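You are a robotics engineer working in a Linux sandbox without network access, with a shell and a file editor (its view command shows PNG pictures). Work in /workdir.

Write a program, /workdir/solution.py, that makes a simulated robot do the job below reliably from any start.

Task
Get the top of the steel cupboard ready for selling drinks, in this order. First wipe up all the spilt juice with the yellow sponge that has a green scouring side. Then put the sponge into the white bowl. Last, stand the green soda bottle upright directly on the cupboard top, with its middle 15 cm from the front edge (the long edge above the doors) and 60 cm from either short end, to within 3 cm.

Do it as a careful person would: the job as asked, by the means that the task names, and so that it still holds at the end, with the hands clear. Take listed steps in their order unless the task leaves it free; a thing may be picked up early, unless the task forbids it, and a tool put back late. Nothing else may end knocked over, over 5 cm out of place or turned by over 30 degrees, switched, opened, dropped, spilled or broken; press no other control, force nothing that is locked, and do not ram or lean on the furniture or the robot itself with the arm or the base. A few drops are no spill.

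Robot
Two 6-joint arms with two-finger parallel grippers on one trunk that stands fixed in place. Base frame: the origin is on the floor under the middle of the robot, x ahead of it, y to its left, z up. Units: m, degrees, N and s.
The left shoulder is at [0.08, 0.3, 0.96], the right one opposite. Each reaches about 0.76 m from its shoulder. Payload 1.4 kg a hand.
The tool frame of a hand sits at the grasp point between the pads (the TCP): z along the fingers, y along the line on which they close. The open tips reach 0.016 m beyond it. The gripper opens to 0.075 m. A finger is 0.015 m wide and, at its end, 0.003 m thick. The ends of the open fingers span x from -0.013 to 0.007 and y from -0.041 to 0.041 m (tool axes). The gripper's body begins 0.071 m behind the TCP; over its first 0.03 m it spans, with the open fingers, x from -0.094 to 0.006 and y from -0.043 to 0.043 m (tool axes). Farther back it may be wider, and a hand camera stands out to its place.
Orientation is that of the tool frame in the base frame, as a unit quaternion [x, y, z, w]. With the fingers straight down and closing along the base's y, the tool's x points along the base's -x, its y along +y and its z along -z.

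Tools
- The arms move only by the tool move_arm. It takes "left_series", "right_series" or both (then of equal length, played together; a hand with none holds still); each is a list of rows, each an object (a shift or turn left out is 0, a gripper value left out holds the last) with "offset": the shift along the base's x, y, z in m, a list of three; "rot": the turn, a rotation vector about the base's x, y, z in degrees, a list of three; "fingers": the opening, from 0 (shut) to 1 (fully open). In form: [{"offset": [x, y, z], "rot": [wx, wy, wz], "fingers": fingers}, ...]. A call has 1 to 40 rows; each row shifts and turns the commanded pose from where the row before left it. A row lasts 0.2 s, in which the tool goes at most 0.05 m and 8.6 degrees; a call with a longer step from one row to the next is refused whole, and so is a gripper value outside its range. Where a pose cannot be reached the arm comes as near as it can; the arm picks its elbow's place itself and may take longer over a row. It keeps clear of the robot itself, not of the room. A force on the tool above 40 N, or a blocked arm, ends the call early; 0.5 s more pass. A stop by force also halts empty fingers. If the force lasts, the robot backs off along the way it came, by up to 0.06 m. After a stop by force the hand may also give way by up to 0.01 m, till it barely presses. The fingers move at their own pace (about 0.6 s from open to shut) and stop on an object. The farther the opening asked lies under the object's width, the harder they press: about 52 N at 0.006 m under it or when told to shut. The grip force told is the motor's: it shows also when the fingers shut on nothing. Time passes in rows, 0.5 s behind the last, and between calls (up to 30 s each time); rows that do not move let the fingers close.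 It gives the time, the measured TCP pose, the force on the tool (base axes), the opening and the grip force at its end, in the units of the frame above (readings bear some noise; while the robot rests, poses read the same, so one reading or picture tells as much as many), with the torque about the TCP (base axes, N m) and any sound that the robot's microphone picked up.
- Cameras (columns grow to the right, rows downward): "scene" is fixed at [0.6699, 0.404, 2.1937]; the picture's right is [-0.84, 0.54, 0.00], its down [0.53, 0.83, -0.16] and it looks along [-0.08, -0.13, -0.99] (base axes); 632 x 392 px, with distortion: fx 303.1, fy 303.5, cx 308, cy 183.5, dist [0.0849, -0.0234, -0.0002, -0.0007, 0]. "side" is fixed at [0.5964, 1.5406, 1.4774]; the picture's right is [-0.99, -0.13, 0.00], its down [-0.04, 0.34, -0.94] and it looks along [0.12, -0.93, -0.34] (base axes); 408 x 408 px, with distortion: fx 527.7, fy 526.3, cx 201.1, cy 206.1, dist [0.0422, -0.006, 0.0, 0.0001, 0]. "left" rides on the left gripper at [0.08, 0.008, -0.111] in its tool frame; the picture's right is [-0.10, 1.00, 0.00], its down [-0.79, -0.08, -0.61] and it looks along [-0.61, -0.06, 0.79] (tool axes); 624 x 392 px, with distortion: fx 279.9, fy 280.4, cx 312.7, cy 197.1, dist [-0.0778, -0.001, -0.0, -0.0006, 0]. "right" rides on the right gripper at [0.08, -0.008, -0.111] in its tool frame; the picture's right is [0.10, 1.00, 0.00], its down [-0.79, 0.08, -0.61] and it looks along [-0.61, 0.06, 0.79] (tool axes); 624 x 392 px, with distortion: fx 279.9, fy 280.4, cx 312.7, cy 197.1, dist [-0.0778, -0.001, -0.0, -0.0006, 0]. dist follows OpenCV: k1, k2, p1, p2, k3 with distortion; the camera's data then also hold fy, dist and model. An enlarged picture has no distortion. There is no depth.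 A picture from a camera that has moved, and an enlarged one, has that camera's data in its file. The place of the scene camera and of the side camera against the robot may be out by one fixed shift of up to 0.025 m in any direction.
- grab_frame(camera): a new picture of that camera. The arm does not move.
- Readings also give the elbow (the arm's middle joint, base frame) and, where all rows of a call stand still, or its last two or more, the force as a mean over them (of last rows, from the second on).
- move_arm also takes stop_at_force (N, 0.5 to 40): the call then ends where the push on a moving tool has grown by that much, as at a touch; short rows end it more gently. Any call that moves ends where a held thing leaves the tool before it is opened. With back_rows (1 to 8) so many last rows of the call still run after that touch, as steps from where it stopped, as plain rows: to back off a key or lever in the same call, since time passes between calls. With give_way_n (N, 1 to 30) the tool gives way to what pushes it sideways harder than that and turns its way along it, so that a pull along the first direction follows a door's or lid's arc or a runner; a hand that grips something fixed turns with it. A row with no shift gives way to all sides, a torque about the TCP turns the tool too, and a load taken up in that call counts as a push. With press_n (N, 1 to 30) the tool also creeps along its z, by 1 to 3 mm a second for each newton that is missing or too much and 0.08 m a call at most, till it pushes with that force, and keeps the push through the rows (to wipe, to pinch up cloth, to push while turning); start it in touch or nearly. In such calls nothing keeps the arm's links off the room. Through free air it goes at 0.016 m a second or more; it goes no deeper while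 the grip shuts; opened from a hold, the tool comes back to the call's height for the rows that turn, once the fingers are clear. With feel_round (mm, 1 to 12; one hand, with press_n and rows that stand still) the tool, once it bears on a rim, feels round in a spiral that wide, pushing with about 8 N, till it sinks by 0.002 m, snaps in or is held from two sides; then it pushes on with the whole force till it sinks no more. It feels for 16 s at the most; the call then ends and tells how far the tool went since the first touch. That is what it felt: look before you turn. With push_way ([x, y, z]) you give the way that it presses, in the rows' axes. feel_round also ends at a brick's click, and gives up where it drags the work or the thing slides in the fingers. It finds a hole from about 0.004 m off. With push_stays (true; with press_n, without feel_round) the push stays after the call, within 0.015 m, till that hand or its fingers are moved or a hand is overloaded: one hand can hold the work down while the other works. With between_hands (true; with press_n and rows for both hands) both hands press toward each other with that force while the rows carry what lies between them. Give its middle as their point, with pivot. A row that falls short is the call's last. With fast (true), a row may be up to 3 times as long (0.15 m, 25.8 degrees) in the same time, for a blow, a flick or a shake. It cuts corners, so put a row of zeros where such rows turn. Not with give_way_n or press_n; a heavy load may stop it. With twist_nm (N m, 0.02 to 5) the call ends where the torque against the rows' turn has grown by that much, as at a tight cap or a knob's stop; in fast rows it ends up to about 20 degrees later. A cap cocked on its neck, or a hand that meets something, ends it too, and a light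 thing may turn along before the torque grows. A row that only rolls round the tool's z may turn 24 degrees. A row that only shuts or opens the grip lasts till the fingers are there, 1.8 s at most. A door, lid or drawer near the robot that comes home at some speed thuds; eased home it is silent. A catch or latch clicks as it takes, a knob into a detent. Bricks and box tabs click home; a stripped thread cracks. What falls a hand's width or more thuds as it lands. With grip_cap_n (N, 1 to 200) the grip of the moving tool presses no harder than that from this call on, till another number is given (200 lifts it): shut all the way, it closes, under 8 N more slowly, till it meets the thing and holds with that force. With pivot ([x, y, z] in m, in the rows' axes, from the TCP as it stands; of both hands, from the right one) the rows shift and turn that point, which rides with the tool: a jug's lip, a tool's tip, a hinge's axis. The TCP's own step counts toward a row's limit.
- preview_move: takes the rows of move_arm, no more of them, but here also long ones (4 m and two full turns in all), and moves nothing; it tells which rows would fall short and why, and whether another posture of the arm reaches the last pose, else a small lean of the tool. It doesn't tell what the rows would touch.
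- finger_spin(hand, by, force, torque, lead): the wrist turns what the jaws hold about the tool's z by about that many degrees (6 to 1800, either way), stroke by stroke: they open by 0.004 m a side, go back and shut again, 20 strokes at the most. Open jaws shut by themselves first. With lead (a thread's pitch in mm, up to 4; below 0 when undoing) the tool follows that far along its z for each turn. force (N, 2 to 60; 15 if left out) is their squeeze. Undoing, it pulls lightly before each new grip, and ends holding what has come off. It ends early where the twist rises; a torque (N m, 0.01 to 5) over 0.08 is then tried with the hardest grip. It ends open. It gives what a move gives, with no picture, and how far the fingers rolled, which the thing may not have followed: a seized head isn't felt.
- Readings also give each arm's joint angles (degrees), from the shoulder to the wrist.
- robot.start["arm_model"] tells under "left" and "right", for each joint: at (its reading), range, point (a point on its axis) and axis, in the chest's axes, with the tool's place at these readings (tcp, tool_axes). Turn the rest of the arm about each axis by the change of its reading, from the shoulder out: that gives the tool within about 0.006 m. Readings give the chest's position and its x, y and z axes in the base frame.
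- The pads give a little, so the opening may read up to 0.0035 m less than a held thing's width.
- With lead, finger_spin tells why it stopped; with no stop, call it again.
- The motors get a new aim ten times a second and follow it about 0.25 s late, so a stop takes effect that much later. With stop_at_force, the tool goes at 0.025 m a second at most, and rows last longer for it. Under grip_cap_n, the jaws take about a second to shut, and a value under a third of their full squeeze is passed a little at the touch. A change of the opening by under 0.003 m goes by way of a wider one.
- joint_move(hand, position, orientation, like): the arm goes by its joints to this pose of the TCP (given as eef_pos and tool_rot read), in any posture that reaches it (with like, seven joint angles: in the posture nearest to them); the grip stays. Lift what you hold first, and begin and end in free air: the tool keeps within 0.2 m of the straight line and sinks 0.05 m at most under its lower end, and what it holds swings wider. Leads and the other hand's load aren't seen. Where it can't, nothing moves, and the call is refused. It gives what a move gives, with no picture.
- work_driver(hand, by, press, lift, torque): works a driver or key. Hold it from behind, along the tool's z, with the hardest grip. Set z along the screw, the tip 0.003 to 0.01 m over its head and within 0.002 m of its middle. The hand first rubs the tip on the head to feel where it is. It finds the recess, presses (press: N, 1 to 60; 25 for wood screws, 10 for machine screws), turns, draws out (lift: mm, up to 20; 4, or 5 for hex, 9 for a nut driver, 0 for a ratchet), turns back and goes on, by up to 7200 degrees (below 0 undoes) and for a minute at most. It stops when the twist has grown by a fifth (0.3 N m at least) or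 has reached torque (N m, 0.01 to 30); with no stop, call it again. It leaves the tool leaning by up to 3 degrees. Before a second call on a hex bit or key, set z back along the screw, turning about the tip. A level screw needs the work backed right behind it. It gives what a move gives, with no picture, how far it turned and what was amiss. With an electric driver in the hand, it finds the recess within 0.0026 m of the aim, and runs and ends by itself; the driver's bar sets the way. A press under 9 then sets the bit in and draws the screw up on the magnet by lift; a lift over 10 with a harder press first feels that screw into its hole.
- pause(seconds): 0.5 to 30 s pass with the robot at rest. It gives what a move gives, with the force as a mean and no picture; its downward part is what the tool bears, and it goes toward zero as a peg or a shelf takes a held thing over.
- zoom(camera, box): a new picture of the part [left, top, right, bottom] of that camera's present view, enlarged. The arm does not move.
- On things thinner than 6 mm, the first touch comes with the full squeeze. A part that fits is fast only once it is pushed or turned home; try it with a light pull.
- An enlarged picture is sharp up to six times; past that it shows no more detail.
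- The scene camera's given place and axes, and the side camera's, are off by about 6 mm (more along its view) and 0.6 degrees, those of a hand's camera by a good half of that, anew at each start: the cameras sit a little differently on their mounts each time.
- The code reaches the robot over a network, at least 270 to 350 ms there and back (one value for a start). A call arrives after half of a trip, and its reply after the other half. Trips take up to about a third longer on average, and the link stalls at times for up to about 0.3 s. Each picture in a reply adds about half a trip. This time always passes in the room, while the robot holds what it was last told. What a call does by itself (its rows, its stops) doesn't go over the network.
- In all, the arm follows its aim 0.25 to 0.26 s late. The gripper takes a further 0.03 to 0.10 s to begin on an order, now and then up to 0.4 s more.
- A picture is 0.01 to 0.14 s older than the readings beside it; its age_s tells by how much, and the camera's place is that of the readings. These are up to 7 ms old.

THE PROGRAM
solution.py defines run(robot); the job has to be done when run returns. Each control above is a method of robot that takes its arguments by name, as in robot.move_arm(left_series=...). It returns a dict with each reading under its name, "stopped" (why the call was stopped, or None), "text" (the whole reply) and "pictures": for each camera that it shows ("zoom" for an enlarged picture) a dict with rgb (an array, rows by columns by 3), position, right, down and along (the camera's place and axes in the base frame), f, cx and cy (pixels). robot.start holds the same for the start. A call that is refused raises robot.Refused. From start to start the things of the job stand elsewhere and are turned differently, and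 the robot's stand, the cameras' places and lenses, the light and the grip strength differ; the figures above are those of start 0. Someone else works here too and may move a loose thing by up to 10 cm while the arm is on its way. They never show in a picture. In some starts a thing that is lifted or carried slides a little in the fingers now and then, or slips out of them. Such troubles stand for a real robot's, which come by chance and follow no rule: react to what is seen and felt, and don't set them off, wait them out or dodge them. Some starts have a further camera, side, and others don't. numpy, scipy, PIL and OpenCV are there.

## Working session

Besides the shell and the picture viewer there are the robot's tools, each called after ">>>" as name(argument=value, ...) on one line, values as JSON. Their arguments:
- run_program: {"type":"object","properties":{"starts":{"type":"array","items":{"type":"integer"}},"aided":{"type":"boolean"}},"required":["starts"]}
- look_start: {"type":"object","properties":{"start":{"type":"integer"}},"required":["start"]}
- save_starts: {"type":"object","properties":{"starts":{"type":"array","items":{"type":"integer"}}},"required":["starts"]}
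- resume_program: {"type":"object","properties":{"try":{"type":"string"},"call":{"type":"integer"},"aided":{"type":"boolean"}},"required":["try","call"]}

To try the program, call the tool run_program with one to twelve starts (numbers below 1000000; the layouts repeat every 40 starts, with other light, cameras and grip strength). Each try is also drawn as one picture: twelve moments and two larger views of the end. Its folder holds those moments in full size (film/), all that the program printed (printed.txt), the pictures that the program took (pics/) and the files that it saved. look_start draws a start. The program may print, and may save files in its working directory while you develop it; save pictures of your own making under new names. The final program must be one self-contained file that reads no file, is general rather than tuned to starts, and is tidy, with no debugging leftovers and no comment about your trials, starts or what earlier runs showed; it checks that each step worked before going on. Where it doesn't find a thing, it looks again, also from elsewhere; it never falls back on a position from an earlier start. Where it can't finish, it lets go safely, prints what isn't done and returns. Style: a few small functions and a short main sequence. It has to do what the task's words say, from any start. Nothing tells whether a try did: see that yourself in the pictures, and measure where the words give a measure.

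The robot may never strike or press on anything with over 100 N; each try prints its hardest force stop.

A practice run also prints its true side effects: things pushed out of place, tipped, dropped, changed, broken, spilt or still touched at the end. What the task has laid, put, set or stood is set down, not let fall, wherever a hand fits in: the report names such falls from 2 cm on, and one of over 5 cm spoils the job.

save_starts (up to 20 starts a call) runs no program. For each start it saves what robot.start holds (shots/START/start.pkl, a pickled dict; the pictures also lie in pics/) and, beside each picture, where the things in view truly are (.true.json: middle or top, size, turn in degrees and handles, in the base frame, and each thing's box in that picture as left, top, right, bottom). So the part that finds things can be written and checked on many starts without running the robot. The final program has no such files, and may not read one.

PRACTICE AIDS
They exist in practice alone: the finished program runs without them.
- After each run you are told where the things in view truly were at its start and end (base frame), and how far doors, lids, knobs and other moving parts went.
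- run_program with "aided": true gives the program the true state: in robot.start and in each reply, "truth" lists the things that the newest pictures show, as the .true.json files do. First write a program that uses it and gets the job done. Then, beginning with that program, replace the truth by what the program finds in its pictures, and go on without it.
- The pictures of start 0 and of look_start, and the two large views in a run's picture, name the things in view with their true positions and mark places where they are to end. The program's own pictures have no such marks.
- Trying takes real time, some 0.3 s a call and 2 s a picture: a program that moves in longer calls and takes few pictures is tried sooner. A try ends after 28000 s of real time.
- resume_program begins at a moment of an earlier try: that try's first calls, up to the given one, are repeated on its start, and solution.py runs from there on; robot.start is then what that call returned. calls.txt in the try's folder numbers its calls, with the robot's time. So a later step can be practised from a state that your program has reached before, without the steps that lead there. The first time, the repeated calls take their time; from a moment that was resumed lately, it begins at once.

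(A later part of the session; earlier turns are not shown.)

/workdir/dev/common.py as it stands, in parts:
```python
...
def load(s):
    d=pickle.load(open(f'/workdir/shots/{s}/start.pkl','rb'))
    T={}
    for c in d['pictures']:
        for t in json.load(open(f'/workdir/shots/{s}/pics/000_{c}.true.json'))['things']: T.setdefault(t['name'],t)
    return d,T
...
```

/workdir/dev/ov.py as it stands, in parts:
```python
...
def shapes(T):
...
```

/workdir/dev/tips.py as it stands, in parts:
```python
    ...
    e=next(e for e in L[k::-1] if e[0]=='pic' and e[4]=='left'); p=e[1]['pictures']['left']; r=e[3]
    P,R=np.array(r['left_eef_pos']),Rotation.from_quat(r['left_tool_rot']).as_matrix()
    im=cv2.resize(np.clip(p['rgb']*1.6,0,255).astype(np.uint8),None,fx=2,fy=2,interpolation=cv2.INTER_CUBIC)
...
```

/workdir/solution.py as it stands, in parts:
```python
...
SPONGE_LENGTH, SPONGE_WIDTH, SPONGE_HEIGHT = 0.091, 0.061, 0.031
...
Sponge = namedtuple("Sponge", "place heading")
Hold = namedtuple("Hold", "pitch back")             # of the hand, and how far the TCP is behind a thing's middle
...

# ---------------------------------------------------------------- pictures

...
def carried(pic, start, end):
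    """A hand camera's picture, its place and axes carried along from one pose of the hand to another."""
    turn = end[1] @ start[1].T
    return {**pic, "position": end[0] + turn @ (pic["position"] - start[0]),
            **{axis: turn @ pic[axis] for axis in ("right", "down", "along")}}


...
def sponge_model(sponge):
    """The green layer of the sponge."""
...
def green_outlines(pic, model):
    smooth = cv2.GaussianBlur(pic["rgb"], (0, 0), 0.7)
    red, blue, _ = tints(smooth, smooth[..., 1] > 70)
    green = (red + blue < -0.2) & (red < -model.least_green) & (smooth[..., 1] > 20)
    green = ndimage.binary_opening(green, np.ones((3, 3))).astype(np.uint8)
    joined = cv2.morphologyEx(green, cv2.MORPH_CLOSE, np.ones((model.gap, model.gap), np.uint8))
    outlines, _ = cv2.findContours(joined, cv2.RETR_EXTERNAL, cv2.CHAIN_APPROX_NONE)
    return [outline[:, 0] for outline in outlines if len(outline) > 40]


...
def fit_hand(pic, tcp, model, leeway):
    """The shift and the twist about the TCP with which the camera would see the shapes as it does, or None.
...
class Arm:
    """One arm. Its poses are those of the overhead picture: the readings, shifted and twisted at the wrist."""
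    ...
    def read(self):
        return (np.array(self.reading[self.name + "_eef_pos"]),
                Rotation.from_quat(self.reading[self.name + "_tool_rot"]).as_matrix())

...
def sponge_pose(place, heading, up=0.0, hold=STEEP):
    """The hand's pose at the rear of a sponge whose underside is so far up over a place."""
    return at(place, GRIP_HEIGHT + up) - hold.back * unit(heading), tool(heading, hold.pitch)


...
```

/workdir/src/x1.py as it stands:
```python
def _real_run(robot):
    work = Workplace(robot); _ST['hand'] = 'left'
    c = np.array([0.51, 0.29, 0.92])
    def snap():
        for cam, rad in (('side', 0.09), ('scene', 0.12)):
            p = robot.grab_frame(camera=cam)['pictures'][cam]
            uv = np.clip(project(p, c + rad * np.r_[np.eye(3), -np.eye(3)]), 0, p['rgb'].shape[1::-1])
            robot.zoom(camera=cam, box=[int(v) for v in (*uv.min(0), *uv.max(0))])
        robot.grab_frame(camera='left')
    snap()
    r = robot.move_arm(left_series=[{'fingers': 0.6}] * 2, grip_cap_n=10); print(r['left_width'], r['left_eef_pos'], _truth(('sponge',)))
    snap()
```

>>> run_program(starts=[21,19,23,24,0,2,3,4], aided=true)

```text
start 21: the program ran to its end; ended at 189 s after 95 calls; force stops 0; side effects: none; picture: runs/038_start21/film.png
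truly, at the start (base frame, m): sponge middle [0.492, 0.29, 0.916]; cereal bowl middle [0.753, 0.189, 0.934], turned 82.0 degrees; soda bottle middle [0.57, -0.15, 1.02], turned 0.0 degrees; steel cupboard top top [0.742, 0.1, 0.9], turned -90.0 degrees; plastic plate middle [0.57, -0.15, 0.906], turned 0.0 degrees; lid middle [0.57, -0.15, 1.132], turned 0.0 degrees; urn tap lever middle [0.703, -0.28, 1.073], turned to 0.0 degrees (shut 0.0, open 60.0); urn heat dial middle [0.75, -0.22, 0.951], turned to 180.0 degrees (shut 180.0, open 0.0); right steel cupboard sliding door middle [0.514, -0.166, 0.528], slid to 0.0 (shut 0.0, open 0.44); dish cloth middle [0.651, 0.519, 0.901]; left steel cupboard sliding door middle [0.492, 0.366, 0.528], slid to 0.0 (shut 0.0, open 0.44)
truly, at the end (base frame, m): sponge middle [0.751, 0.189, 0.941]; cereal bowl middle [0.749, 0.19, 0.934], turned 90.0 degrees; soda bottle middle [0.594, 0.095, 1.016], turned 21.0 degrees; steel cupboard top top [0.742, 0.1, 0.9], turned -90.0 degrees; plastic plate middle [0.57, -0.15, 0.906], turned 0.0 degrees; urn tap lever middle [0.703, -0.28, 1.073], turned to 0.0 degrees (shut 0.0, open 60.0); lid middle [0.594, 0.095, 1.128], turned 21.0 degrees; dish cloth middle [0.651, 0.519, 0.901]; urn heat dial middle [0.75, -0.22, 0.951], turned to 180.0 degrees (shut 180.0, open 0.0)
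truly, parts that move: urn tap lever turns from 0 (shut) to 60 (open) degrees: 0 at the start, 0 to 0 on the way, 0 at the end; urn heat dial turns from 180 (shut) to 0 (open) degrees: 180 at the start, 180 to 180 on the way, 180 at the end; right steel cupboard sliding door slides from 0 (shut) to 440 (open) mm: 0 at the start, 0 to 0 on the way, 0 at the end; left steel cupboard sliding door slides from 0 (shut) to 440 (open) mm: 0 at the start, 0 to 0 on the way, 0 at the end; lunch box clip turns from 0 (shut) to 95 (open) degrees: 0 at the start, 0 to 0 on the way, 0 at the end; lunch box lid turns from 0 (shut) to 105 (open) degrees: -0 at the start, -0 to -0 on the way, -0 at the end
The job is done.

start 19: the program ran to its end; ended at 186 s after 88 calls; force stops 0; side effects: none; picture: runs/038_start19/film.png
truly, at the start (base frame, m): sponge middle [0.713, 0.298, 0.916]; cereal bowl middle [0.759, 0.094, 0.934], turned -86.0 degrees; soda bottle middle [0.57, -0.15, 1.02], turned 0.0 degrees; steel cupboard top top [0.742, 0.1, 0.9], turned -90.0 degrees; plastic plate middle [0.57, -0.15, 0.906], turned 0.0 degrees; dish cloth middle [0.651, 0.519, 0.901]; lid middle [0.57, -0.15, 1.132], turned 0.0 degrees; urn tap lever middle [0.703, -0.28, 1.073], turned to 0.0 degrees (shut 0.0, open 60.0); urn heat dial middle [0.75, -0.22, 0.951], turned to 180.0 degrees (shut 180.0, open 0.0); left steel cupboard sliding door middle [0.492, 0.366, 0.528], slid to 0.0 (shut 0.0, open 0.44); right steel cupboard sliding door middle [0.514, -0.166, 0.528], slid to 0.0 (shut 0.0, open 0.44)
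truly, at the end (base frame, m): sponge middle [0.755, 0.096, 0.941]; cereal bowl middle [0.757, 0.095, 0.934], turned -83.0 degrees; soda bottle middle [0.597, 0.095, 1.016], turned 21.0 degrees; steel cupboard top top [0.742, 0.1, 0.9], turned -90.0 degrees; plastic plate middle [0.57, -0.15, 0.906], turned 0.0 degrees; urn tap lever middle [0.703, -0.28, 1.073], turned to 0.0 degrees (shut 0.0, open 60.0); lid middle [0.597, 0.095, 1.128], turned 21.0 degrees; dish cloth middle [0.651, 0.519, 0.901]; urn heat dial middle [0.75, -0.22, 0.951], turned to 180.0 degrees (shut 180.0, open 0.0)
truly, parts that move: urn tap lever turns from 0 (shut) to 60 (open) degrees: 0 at the start, 0 to 0 on the way, 0 at the end; urn heat dial turns from 180 (shut) to 0 (open) degrees: 180 at the start, 180 to 180 on the way, 180 at the end; left steel cupboard sliding door slides from 0 (shut) to 440 (open) mm: 0 at the start, 0 to 0 on the way, 0 at the end; right steel cupboard sliding door slides from 0 (shut) to 440 (open) mm: 0 at the start, 0 to 0 on the way, 0 at the end; lunch box clip turns from 0 (shut) to 95 (open) degrees: 0 at the start, 0 to 0 on the way, 0 at the end; lunch box lid turns from 0 (shut) to 105 (open) degrees: -0 at the start, -0 to -0 on the way, -0 at the end; spray bottle trigger turns from 0 (shut) to 20 (open) degrees: -0 at the start, -0 to -0 on the way, -0 at the end
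The job is done.

start 23: the program ran to its end; ended at 171 s after 84 calls; force stops 0; side effects: none; picture: runs/038_start23/film.png
truly, at the start (base frame, m): sponge middle [0.551, 0.113, 0.916]; cereal bowl middle [0.758, -0.045, 0.934], turned 79.0 degrees; soda bottle middle [0.57, -0.25, 1.02], turned 0.0 degrees; steel cupboard top top [0.742, 0.0, 0.9], turned -90.0 degrees; plastic plate middle [0.57, -0.25, 0.906], turned 0.0 degrees; dish cloth middle [0.651, 0.419, 0.901]; lid middle [0.57, -0.25, 1.132], turned 0.0 degrees; urn heat dial middle [0.75, -0.32, 0.951], turned to 180.0 degrees (shut 180.0, open 0.0); urn tap lever middle [0.703, -0.38, 1.073], turned to 0.0 degrees (shut 0.0, open 60.0); left steel cupboard sliding door middle [0.492, 0.266, 0.528], slid to 0.0 (shut 0.0, open 0.44); right steel cupboard sliding door middle [0.514, -0.266, 0.528], slid to 0.0 (shut 0.0, open 0.44)
truly, at the end (base frame, m): sponge middle [0.737, -0.034, 0.95]; cereal bowl middle [0.757, -0.045, 0.934], turned 81.0 degrees; soda bottle middle [0.598, 0.002, 1.016], turned 23.0 degrees; steel cupboard top top [0.742, 0.0, 0.9], turned -90.0 degrees; plastic plate middle [0.57, -0.25, 0.906], turned 0.0 degrees; dish cloth middle [0.651, 0.419, 0.901]; urn tap lever middle [0.703, -0.38, 1.073], turned to 0.0 degrees (shut 0.0, open 60.0); urn heat dial middle [0.75, -0.32, 0.951], turned to 180.0 degrees (shut 180.0, open 0.0)
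truly, parts that move: urn heat dial turns from 180 (shut) to 0 (open) degrees: 180 at the start, 180 to 180 on the way, 180 at the end; urn tap lever turns from 0 (shut) to 60 (open) degrees: 0 at the start, 0 to 0 on the way, 0 at the end; left steel cupboard sliding door slides from 0 (shut) to 440 (open) mm: 0 at the start, 0 to 0 on the way, 0 at the end; right steel cupboard sliding door slides from 0 (shut) to 440 (open) mm: 0 at the start, 0 to 0 on the way, 0 at the end; lunch box clip turns from 0 (shut) to 95 (open) degrees: 0 at the start, 0 to 0 on the way, 0 at the end; lunch box lid turns from 0 (shut) to 105 (open) degrees: -0 at the start, -0 to -0 on the way, -0 at the end
The job is done.

start 24: the program ran to its end; ended at 184 s after 89 calls; force stops 0; side effects: none; picture: runs/038_start24/film.png
truly, at the start (base frame, m): sponge middle [0.572, 0.205, 0.916]; cereal bowl middle [0.815, 0.15, 0.934], turned -24.0 degrees; soda bottle middle [0.62, -0.2, 1.02], turned 0.0 degrees; steel cupboard top top [0.792, 0.05, 0.9], turned -90.0 degrees; plastic plate middle [0.62, -0.2, 0.906], turned 0.0 degrees; dish cloth middle [0.701, 0.469, 0.901]; lid middle [0.62, -0.2, 1.132], turned 0.0 degrees; left steel cupboard sliding door middle [0.542, 0.316, 0.528], slid to 0.0 (shut 0.0, open 0.44); right steel cupboard sliding door middle [0.564, -0.216, 0.528], slid to 0.0 (shut 0.0, open 0.44); urn tap lever middle [0.753, -0.33, 1.073], turned to 0.0 degrees (shut 0.0, open 60.0); urn heat dial middle [0.8, -0.27, 0.951], turned to 180.0 degrees (shut 180.0, open 0.0)
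truly, at the end (base frame, m): sponge middle [0.811, 0.152, 0.941]; cereal bowl middle [0.813, 0.151, 0.934], turned -20.0 degrees; soda bottle middle [0.654, 0.046, 1.016], turned 20.0 degrees; steel cupboard top top [0.792, 0.05, 0.9], turned -90.0 degrees; plastic plate middle [0.62, -0.2, 0.906], turned 0.0 degrees; dish cloth middle [0.701, 0.469, 0.901]; urn tap lever middle [0.753, -0.33, 1.073], turned to 0.0 degrees (shut 0.0, open 60.0)
truly, parts that move: left steel cupboard sliding door slides from 0 (shut) to 440 (open) mm: 0 at the start, 0 to 0 on the way, 0 at the end; right steel cupboard sliding door slides from 0 (shut) to 440 (open) mm: 0 at the start, 0 to 0 on the way, 0 at the end; urn tap lever turns from 0 (shut) to 60 (open) degrees: 0 at the start, 0 to 0 on the way, 0 at the end; urn heat dial turns from 180 (shut) to 0 (open) degrees: 180 at the start, 180 to 180 on the way, 180 at the end; lunch box clip turns from 0 (shut) to 95 (open) degrees: 0 at the start, 0 to 0 on the way, 0 at the end; lunch box lid turns from 0 (shut) to 105 (open) degrees: -0 at the start, -0 to -0 on the way, -0 at the end
The job is done.

start 0: the program ran to its end; ended at 190 s after 95 calls; force stops 0; side effects: none; picture: runs/038_start0/film.png
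truly, at the start (base frame, m): sponge middle [0.548, 0.253, 0.916]; cereal bowl middle [0.725, 0.216, 0.934], turned -179.0 degrees; soda bottle middle [0.57, -0.15, 1.02], turned 0.0 degrees; steel cupboard top top [0.742, 0.1, 0.9], turned -90.0 degrees; plastic plate middle [0.57, -0.15, 0.906], turned 0.0 degrees; dish cloth middle [0.651, 0.519, 0.901]; lid middle [0.57, -0.15, 1.132], turned 0.0 degrees; urn tap lever middle [0.703, -0.28, 1.073], turned to 0.0 degrees (shut 0.0, open 60.0); urn heat dial middle [0.75, -0.22, 0.951], turned to 180.0 degrees (shut 180.0, open 0.0); left steel cupboard sliding door middle [0.492, 0.366, 0.528], slid to 0.0 (shut 0.0, open 0.44); right steel cupboard sliding door middle [0.514, -0.166, 0.528], slid to 0.0 (shut 0.0, open 0.44)
truly, at the end (base frame, m): sponge middle [0.723, 0.216, 0.94]; cereal bowl middle [0.725, 0.216, 0.934], turned -179.0 degrees; soda bottle middle [0.595, 0.096, 1.016], turned 21.0 degrees; steel cupboard top top [0.742, 0.1, 0.9], turned -90.0 degrees; plastic plate middle [0.57, -0.15, 0.906], turned 0.0 degrees; urn tap lever middle [0.703, -0.28, 1.073], turned to 0.0 degrees (shut 0.0, open 60.0); lid middle [0.595, 0.096, 1.128], turned 21.0 degrees; dish cloth middle [0.651, 0.519, 0.901]; urn heat dial middle [0.75, -0.22, 0.951], turned to 180.0 degrees (shut 180.0, open 0.0)
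truly, parts that move: urn tap lever turns from 0 (shut) to 60 (open) degrees: 0 at the start, 0 to 0 on the way, 0 at the end; urn heat dial turns from 180 (shut) to 0 (open) degrees: 180 at the start, 180 to 180 on the way, 180 at the end; left steel cupboard sliding door slides from 0 (shut) to 440 (open) mm: 0 at the start, 0 to 0 on the way, 0 at the end; right steel cupboard sliding door slides from 0 (shut) to 440 (open) mm: 0 at the start, 0 to 0 on the way, 0 at the end; lunch box clip turns from 0 (shut) to 95 (open) degrees: 0 at the start, 0 to 0 on the way, 0 at the end; lunch box lid turns from 0 (shut) to 105 (open) degrees: -0 at the start, -0 to -0 on the way, -0 at the end
The job is done.

start 2: the program ran to its end; ended at 203 s after 92 calls; force stops 0; side effects: none; picture: runs/038_start2/film.png
truly, at the start (base frame, m): sponge middle [0.581, 0.319, 0.916]; cereal bowl middle [0.757, 0.272, 0.934], turned -98.0 degrees; soda bottle middle [0.57, -0.1, 1.02], turned 0.0 degrees; steel cupboard top top [0.742, 0.15, 0.9], turned -90.0 degrees; plastic plate middle [0.57, -0.1, 0.906], turned 0.0 degrees; lid middle [0.57, -0.1, 1.132], turned 0.0 degrees; urn tap lever middle [0.703, -0.23, 1.073], turned to 0.0 degrees (shut 0.0, open 60.0); dish cloth middle [0.651, 0.569, 0.901]; urn heat dial middle [0.75, -0.17, 0.951], turned to 180.0 degrees (shut 180.0, open 0.0); left steel cupboard sliding door middle [0.492, 0.416, 0.528], slid to 0.0 (shut 0.0, open 0.44); right steel cupboard sliding door middle [0.514, -0.116, 0.528], slid to 0.0 (shut 0.0, open 0.44)
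truly, at the end (base frame, m): sponge middle [0.753, 0.271, 0.941]; cereal bowl middle [0.757, 0.272, 0.934], turned -98.0 degrees; soda bottle middle [0.6, 0.149, 1.016], turned 27.0 degrees; steel cupboard top top [0.742, 0.15, 0.9], turned -90.0 degrees; lid middle [0.6, 0.149, 1.128], turned 27.0 degrees; plastic plate middle [0.57, -0.1, 0.906], turned 0.0 degrees; urn tap lever middle [0.703, -0.23, 1.073], turned to 0.0 degrees (shut 0.0, open 60.0); dish cloth middle [0.651, 0.569, 0.901]
truly, parts that move: urn tap lever turns from 0 (shut) to 60 (open) degrees: 0 at the start, 0 to 0 on the way, 0 at the end; urn heat dial turns from 180 (shut) to 0 (open) degrees: 180 at the start, 180 to 180 on the way, 180 at the end; left steel cupboard sliding door slides from 0 (shut) to 440 (open) mm: 0 at the start, 0 to 0 on the way, 0 at the end; right steel cupboard sliding door slides from 0 (shut) to 440 (open) mm: 0 at the start, 0 to 0 on the way, 0 at the end; lunch box clip turns from 0 (shut) to 95 (open) degrees: 0 at the start, 0 to 0 on the way, 0 at the end; lunch box lid turns from 0 (shut) to 105 (open) degrees: -0 at the start, -0 to -0 on the way, -0 at the end
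The job is done.

start 3: the program ran to its end; ended at 165 s after 79 calls; force stops 0; side effects: none; picture: runs/038_start3/film.png
truly, at the start (base frame, m): sponge middle [0.519, 0.215, 0.916]; cereal bowl middle [0.779, 0.161, 0.934], turned -95.0 degrees; soda bottle middle [0.57, -0.2, 1.02], turned 0.0 degrees; steel cupboard top top [0.742, 0.05, 0.9], turned -90.0 degrees; plastic plate middle [0.57, -0.2, 0.906], turned 0.0 degrees; dish cloth middle [0.651, 0.469, 0.901]; lid middle [0.57, -0.2, 1.132], turned 0.0 degrees; urn tap lever middle [0.703, -0.33, 1.073], turned to 0.0 degrees (shut 0.0, open 60.0); urn heat dial middle [0.75, -0.27, 0.951], turned to 180.0 degrees (shut 180.0, open 0.0); left steel cupboard sliding door middle [0.492, 0.316, 0.528], slid to 0.0 (shut 0.0, open 0.44); right steel cupboard sliding door middle [0.514, -0.216, 0.528], slid to 0.0 (shut 0.0, open 0.44)
truly, at the end (base frame, m): sponge middle [0.777, 0.16, 0.941]; cereal bowl middle [0.778, 0.161, 0.934], turned -93.0 degrees; soda bottle middle [0.59, 0.048, 1.016], turned 22.0 degrees; steel cupboard top top [0.742, 0.05, 0.9], turned -90.0 degrees; plastic plate middle [0.57, -0.2, 0.906], turned 0.0 degrees; dish cloth middle [0.651, 0.469, 0.901]; urn tap lever middle [0.703, -0.33, 1.073], turned to 0.0 degrees (shut 0.0, open 60.0); lid middle [0.59, 0.048, 1.128], turned 22.0 degrees; urn heat dial middle [0.75, -0.27, 0.951], turned to 180.0 degrees (shut 180.0, open 0.0)
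truly, parts that move: urn tap lever turns from 0 (shut) to 60 (open) degrees: 0 at the start, 0 to 0 on the way, 0 at the end; urn heat dial turns from 180 (shut) to 0 (open) degrees: 180 at the start, 180 to 180 on the way, 180 at the end; left steel cupboard sliding door slides from 0 (shut) to 440 (open) mm: 0 at the start, 0 to 0 on the way, 0 at the end; right steel cupboard sliding door slides from 0 (shut) to 440 (open) mm: 0 at the start, 0 to 0 on the way, 0 at the end; lunch box clip turns from 0 (shut) to 95 (open) degrees: 0 at the start, 0 to 0 on the way, 0 at the end; lunch box lid turns from 0 (shut) to 105 (open) degrees: -0 at the start, -0 to -0 on the way, -0 at the end
The job is done.

start 4: the program ran to its end; ended at 226 s after 111 calls; force stops 0; side effects: none; picture: runs/038_start4/film.png
truly, at the start (base frame, m): sponge middle [0.548, 0.26, 0.916]; cereal bowl middle [0.755, 0.201, 0.934], turned 89.0 degrees; soda bottle middle [0.57, -0.15, 1.02], turned 0.0 degrees; steel cupboard top top [0.742, 0.1, 0.9], turned -90.0 degrees; plastic plate middle [0.57, -0.15, 0.906], turned 0.0 degrees; dish cloth middle [0.651, 0.519, 0.901]; lid middle [0.57, -0.15, 1.132], turned 0.0 degrees; urn tap lever middle [0.703, -0.28, 1.073], turned to 0.0 degrees (shut 0.0, open 60.0); urn heat dial middle [0.75, -0.22, 0.951], turned to 180.0 degrees (shut 180.0, open 0.0); left steel cupboard sliding door middle [0.492, 0.366, 0.528], slid to 0.0 (shut 0.0, open 0.44); right steel cupboard sliding door middle [0.514, -0.166, 0.528], slid to 0.0 (shut 0.0, open 0.44)
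truly, at the end (base frame, m): sponge middle [0.752, 0.201, 0.941]; cereal bowl middle [0.753, 0.201, 0.934], turned 93.0 degrees; soda bottle middle [0.603, 0.091, 1.016], turned 20.0 degrees; steel cupboard top top [0.742, 0.1, 0.9], turned -90.0 degrees; plastic plate middle [0.57, -0.15, 0.906], turned 0.0 degrees; urn tap lever middle [0.703, -0.28, 1.073], turned to 0.0 degrees (shut 0.0, open 60.0); dish cloth middle [0.651, 0.519, 0.901]; lid middle [0.603, 0.091, 1.128], turned 20.0 degrees; urn heat dial middle [0.75, -0.22, 0.951], turned to 180.0 degrees (shut 180.0, open 0.0)
truly, parts that move: urn tap lever turns from 0 (shut) to 60 (open) degrees: 0 at the start, 0 to 0 on the way, 0 at the end; urn heat dial turns from 180 (shut) to 0 (open) degrees: 180 at the start, 180 to 180 on the way, 180 at the end; left steel cupboard sliding door slides from 0 (shut) to 440 (open) mm: 0 at the start, 0 to 0 on the way, 0 at the end; right steel cupboard sliding door slides from 0 (shut) to 440 (open) mm: 0 at the start, 0 to 0 on the way, 0 at the end; lunch box clip turns from 0 (shut) to 95 (open) degrees: 0 at the start, 0 to 0 on the way, 0 at the end; lunch box lid turns from 0 (shut) to 105 (open) degrees: -0 at the start, -0 to -0 on the way, -0 at the end
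Trying again: the left arm stopped: stopped in row 2 (left hand): the held thing left the tool; the commanded pose is now the measured one
The job is done.
```

```bash
cd /workdir/dev; python3 sum.py 038; for s in 21 19 23 24 0 2 3 4; do echo == $s; sed -n '/MARK laid/,/MARK lifted/p' ../runs/038_start$s/out.txt | grep -E '^(fit|TRIAL|pinched|  aligned|!!)' | cut -c1-100 | tr '\n' ';'; echo; done
```

```text
038:0 TURN p46 W0 h24 p40 (1,48) (2,40) B249 s-2 s-2 s-2 s-2 t3 B4
038:2 p43 W0 h24 p43 (3,49) (4,41) B252 s0 s0 s0 s0 t1 B83 t1 B2
038:3 p46 W0 h24 p47 (3,55) (1,41) B251 s0 s0 s0 s0 B4
038:4 p40 W0 h24 [the held thing left th] p43 h24 p38 p40 (0,48) (1,41) B246 s0 s0 s0 s0 B7
038:19 TURN p46 W0 h24 p44 (3,48) (2,41) B253 s0 s0 s0 s0 B6
038:21 p48 W0 h24 p32 p29 p48 (6,59) (2,41) B251 s0 s0 s0 s0 B3
038:23 p47 W0 h39 p43 (25,74) (22,50) B256 s0 s0 s0 s0 B4
038:24 p48 W0 h39 p37 p37 p41 (1,57) (2,41) B250 s0 s0 s0 s0 t1 B6
== 21
fit [ 5.  -1.3 10.   3.6 -3.   0.5] n 24 med 0.24;  aligned [-22.  -18.2   1.3] [-0.7 -4.1 -2.9];fit [-0.1 -1.8 -0.2  0.5 -0.1 -0.3] n 24 med 0.35;  aligned [-22.5 -20.5   0.8] [-0.8 -4.2 -2.3];TRIAL False;pinched 0.0319;TRIAL False;pinched 0.029;TRIAL False;pinched 0.0477;
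== 19
fit [-1.5 -0.7 -0.2 -0.5  0.   0.1] n 24 med 0.41;  aligned [-12.7 -17.   -1. ] [-2.  -1.8 -2.8];TRIAL False;pinched 0.0436;
== 23
fit [ 3.8  0.7  1.9  2.4 -1.   0.5] n 24 med 0.39;  aligned [-19.8  14.8  -0.2] [-1.7 -4.6  3.6];fit [-0.2 -2.5  0.4  0.2 -0.3 -0.5] n 24 med 0.44;  aligned [-20.6  12.8  -0.4] [-1.6 -4.7  4.1];fit [-0.2  0.  -0.1 -0.3  0.   0. ] n 24 med 0.3;  aligned [-20.7  13.6  -0.5] [-1.4 -4.7  3.9];TRIAL False;pinched 0.0434;
== 24
fit [ 1.3  2.3 -7.  -3.5  5.  -1.6] n 24 med 0.26;  aligned [16.1  6.8 -3.8] [ 0.8  3.9 -1.5];fit [-0.3  2.3 -0.   0.  -0.  -0.1] n 24 med 0.28;  aligned [15.7  9.3 -3.9] [ 0.8  3.8 -1.4];TRIAL False;pinched 0.0366;TRIAL False;pinched 0.0368;TRIAL False;pinched 0.0408;
== 0
fit [-2.3 -0.9  1.2  2.  -0.5  0.5] n 24 med 0.2;  aligned [ 13.3 -38.   -1.8] [-1.8  3.2  1.3];fit [0.6 2.2 0.  0.2 0.  0.4] n 24 med 0.26;  aligned [ 13.9 -37.6  -1.7] [-2.2  3.2  1.2];TRIAL False;pinched 0.0395;
== 2
fit [-0.  -0.3 -0.  -1.4  0.  -0.1] n 24 med 0.29;  aligned [ 6.2 -3.3 -5.9] [0.3 0.1 0.5];TRIAL False;pinched 0.0426;
== 3
fit [ 1.   1.   0.5 -0.2 -0.2  0.1] n 24 med 0.34;  aligned [-24.9  -6.3   0.3] [-1.1 -1.5 -2. ];TRIAL False;pinched 0.0469;
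== 4
fit [-2.5 -1.8 -5.2  0.7  2.4  0.1] n 24 med 0.31;  aligned [ 11.9 -16.4  -5.9] [-0.2  0.8 -3.9];fit [ 0.1  0.2  0.5  0.1  0.  -0.2] n 24 med 0.34;  aligned [ 12.2 -16.   -5.2] [-0.1  0.9 -3.7];TRIAL False;!! {'stopped': 'stopped in row 2 (left hand): the held thing left the tool; the commanded pose is no;fit [ 12.9 -16.5  -7.3  -1.9  -0.    2.2] n 24 med 0.32;  aligned [ 14.4 -16.   -6. ] [-0.5  0.5 -2.8];fit [ 0.3 -1.9 -0.4 -0.1 -0.1  1. ] n 24 med 0.33;  aligned [ 15.2 -20.2  -6.4] [-1.2  0.4 -3.6];TRIAL False;pinched 0.0432;fit [-1.6 -4.7 -0.3 -0.8  0.3 -0.7] n 24 med 0.29;  aligned [ 14.8 -20.4  -6. ] [-0.1  0.7 -3.8];fit [ 0.  -1.7  0.6  0.1  0.1 -0. ] n 24 med 0.26;  aligned [ 15.1 -22.4  -5.1] [-0.2  0.8 -3.7];TRIAL False;pinched 0.0384;TRIAL False;pinched 0.0399;
```

```bash
cd /workdir/dev; grep -B14 -A10 '^!!' ../runs/038_start4/out.txt | cut -c1-200
```

```text
bowl score 0.71
hold Hold(pitch=84, back=0.024)
  move left rows 6 load -1.0 at [0.5024 0.2718 0.9264] err [ 0.3 -0.5  1.3] dq [-0.  -0.2  0.1 -0.3  0.2  0.1] w 0.0397
MARK laid t 69.8 call 35 sponge [0.518, 0.287, 0.916] yaw 176 | soda b [0.57, -0.15, 1.02] foot 0.904 | cereal [0.755, 0.201, 0.934]
  move left rows 6 load 0.0 at [0.4859 0.275  0.9657] err [-0.4  1.6  0.7] dq [ 0.2 -0.  -0.2  0.4 -0.1 -0.1] w 0.0747
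fit [-2.5 -1.8 -5.2  0.7  2.4  0.1] n 24 med 0.31
  aligned [ 11.9 -16.4  -5.9] [-0.2  0.8 -3.9]
  move left rows 3 load 0.0 at [0.4854 0.2752 0.9648] err [-0.8  1.8 -0.2] dq [ 0.2 -0.1  0.1  0.1  0.   0.2] w 0.0747
fit [ 0.1  0.2  0.5  0.1  0.  -0.2] n 24 med 0.34
  aligned [ 12.2 -16.   -5.2] [-0.1  0.9 -3.7]
  move left rows 27 load 0.0 at [0.4983 0.2741 0.9213] err [-1.9  1.6 -3.7] dq [ 0.2  0.3  0.4 -0.4  0.1  0.1] w 0.0747
  move left rows 2 load 0.0 at [0.5002 0.2728 0.928 ] err [-0.   0.3  3. ] dq [ 0.1 -0.8 -0.1  0.9  0.2 -0. ] w 0.0747
MARK before grip t 81.6 call 41 sponge [0.518, 0.287, 0.916] yaw 176 | soda b [0.57, -0.15, 1.02] foot 0.904 | cereal [0.755, 0.201, 0.934]
TRIAL False
!! {'stopped': 'stopped in row 2 (left hand): the held thing left the tool; the commanded pose is now the measured one', 't': 88.4, "left joints allow a turn about the tool's z of": [100.0, -110.0], '
Trying again: the left arm stopped: stopped in row 2 (left hand): the held thing left the tool; the commanded pose is now the measured one
  move left rows 2 load 0.0 at [0.503  0.2716 0.937 ] err [0. 0. 0.] dq [ 0.  0. -0. -0.  0.  0.] w 0.0002
  move left rows 13 load 0.0 at [0.423  0.275  0.9785] err [-0.1 -1.8  1.5] dq [-0.4 -0.3 -0.   0.1 -0.1  0.1] w 0.0747
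  move left rows 25 load 0.0 at [0.3303 0.3499 1.0279] err [ 0.3 -0.1 -2.1] dq [ 0.2  0.4  0.1 -0.   0.5  0. ] w 0.0747
bowl score 0.7
found bowl [0.7642 0.181 ]
in bowl 0.0 0.0
found sponge Sponge(place=array([0.528, 0.306]), heading=15.255120277404785)
bowl score 0.71
  move left rows 13 load 0.0 at [0.4781 0.2926 0.9904] err [-1.6 -0.3 -4.6] dq [-0.1  0.3  0.3  0.1 -0.1 -0. ] w 0.0747
```

```bash
cd /workdir/dev; cat > fl1.py <<'EOF'
import pickle,sys,numpy as np,cv2,re
sys.path.insert(0,'/workdir')
import importlib.util
src=open('/workdir/solution.py').read(); S={}; exec(src,S)
from scipy.spatial.transform import Rotation
tiles=[]
for s in (21,19,23,24,0,2,3,4):
    L=pickle.load(open(f'/workdir/runs/038_start{s}/log.pkl','rb'))
    n=0
    for e in L:
        if e[0]=='pic' and e[4]=='left':
            r=e[3]; A=Rotation.from_quat(r['left_tool_rot']).as_matrix()
            pitch=np.degrees(np.arccos(-A[2,2]))
            if pitch>72 and n<(3 if s==21 else 2 if s in (24,4) else 1):
                n+=1
                im=e[1]['pictures']['left']['rgb'][60:340,130:500].copy()
                cv2.putText(im,f'{s} #{n}',(5,20),0,0.7,(255,255,0),2); tiles.append(im)
tiles=tiles[:12]
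while len(tiles)%4: tiles.append(tiles[0]*0)
cv2.imwrite('fl1.png',np.vstack([np.hstack(tiles[i:i+4]) for i in range(0,len(tiles),4)])[...,::-1])
EOF
python3 fl1.py
```

```text
(no output)
```

View /workdir/dev/fl1.png

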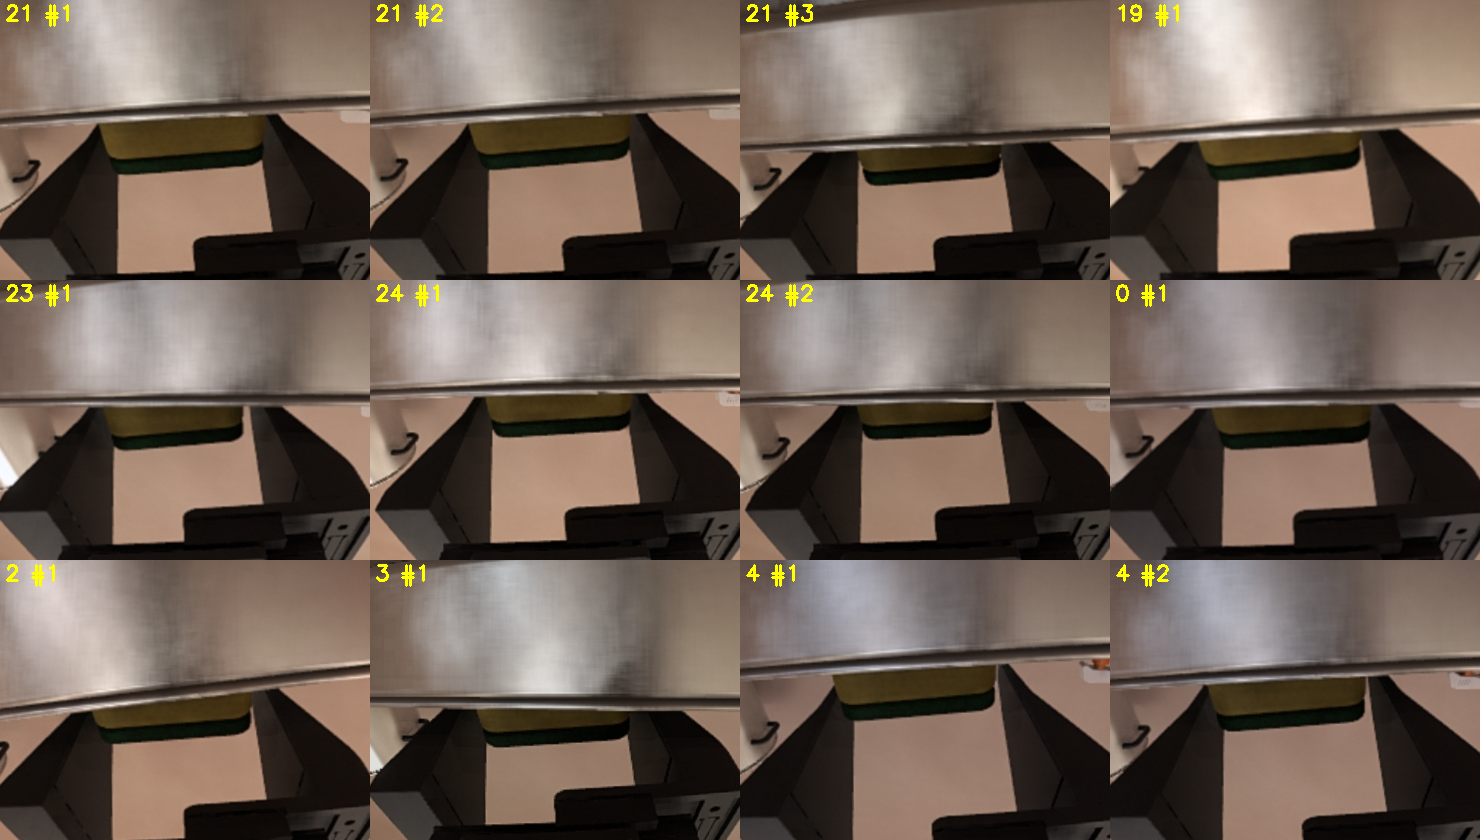

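```bash
cd /workdir/dev; cat > fl2.py <<'EOF'
import pickle,sys,numpy as np,cv2,re
src=open('/workdir/solution.py').read().replace('smooth[..., 1] > 20','smooth[..., 1] > GMIN'); S={'GMIN':int(sys.argv[1])}; exec(src,S); globals().update(S)
from scipy.spatial.transform import Rotation
S['note']=lambda *a: print(*a,end=' ')
tiles=[]
for s in (21,19,23,24,0,2,3,4):
    L=pickle.load(open(f'/workdir/runs/038_start{s}/log.pkl','rb'))
    class R: start=L[0][1]
    arm=Arm(R,'left')
    back=0.039 if s in (23,24) else 0.024
    for i,e in enumerate(L):
        if e[0]=='pic' and e[4]=='left':
            r=e[3]; A=Rotation.from_quat(r['left_tool_rot']).as_matrix()
            pitch=np.degrees(np.arccos(-A[2,2]))
            if pitch>72:
                arm.reading=r
                sp=Sponge(np.array([0.5,0.3]),0)
                place,axes=sponge_pose(sp.place,0,hold=Hold(84,back))
                pic=carried(e[1]['pictures']['left'],arm.read(),(place+axes@arm.camera_error,axes))
                m=sponge_model(sp); lay=m.shapes[0]; lay=lay[lay[:,0]<0.5-SPONGE_LENGTH/2+0.003]
                print(s,'w %.1f'%(1000*L[i+1][1]['left_width']),end=' ')
                f=fit_hand(pic,place,m._replace(shapes=[lay]),0.006); print()
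                im=pic['rgb'].copy(); im=(255*(im/255.)**0.6).astype(np.uint8)
                for o in green_outlines(pic,m): im[o[:,1],o[:,0]]=(255,0,0)
                tiles.append(im[140:290,190:430])
while len(tiles)%4: tiles.append(tiles[0]*0)
cv2.imwrite('fl1.png',cv2.resize(np.vstack([np.hstack(tiles[i:i+4]) for i in range(0,len(tiles),4)])[...,::-1],None,fx=1.5,fy=1.5))
EOF
python3 fl2.py 10
```

```text
21 w 31.9 fit [ 1.9 -0.4 -2.2 -0.7 -2.6 -0.2] n 24 med 1.09 
21 w 29.0 fit [ 0.8  0.8  1.1  0.  -2.6  0.8] n 24 med 1.29 
21 w 47.7 
19 w 43.6 fit [ 2.   2.3 -3.7 -0.8 -2.8  0.5] n 24 med 1.31 
23 w 43.4 fit [-15.3   7.6 -27.2   0.3  -3.   -0.1] n 24 med 0.89 
24 w 36.6 fit [-13.9   3.7 -16.2  -2.8  -2.1  -1.5] n 24 med 1.21 
24 w 36.8 
24 w 40.8 
0 w 39.5 fit [-36.7  16.9 -33.4  -1.1  -5.   -4.7] n 24 med 0.62 
2 w 42.6 fit [-0.1  3.3 -7.5 -0.9 -2.9  0.1] n 24 med 1.28 
2 w 75.0 fit [-24.8 -17.9  18.    3.    0.9   2.6] n 24 med 10.95 
2 w 75.0 fit [-19.2 -18.1  13.3   8.3   0.8   5.6] n 24 med 9.6 
2 w 54.4 fit [-28.4   1.9  -9.1  -3.8  -0.7  -5. ] n 24 med 0.84 
3 w 46.9 
4 w 0.2 fit [-1.9  3.4  3.9  0.3 -1.9  0.7] n 24 med 1.42 
4 w 38.4 fit [-10.    3.1 -11.5  -0.2  -2.7  -0.1] n 24 med 1.17 
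4 w 39.9 fit [-29.2  11.9 -32.3   0.3  -4.9  -1.6] n 24 med 1.02 
```

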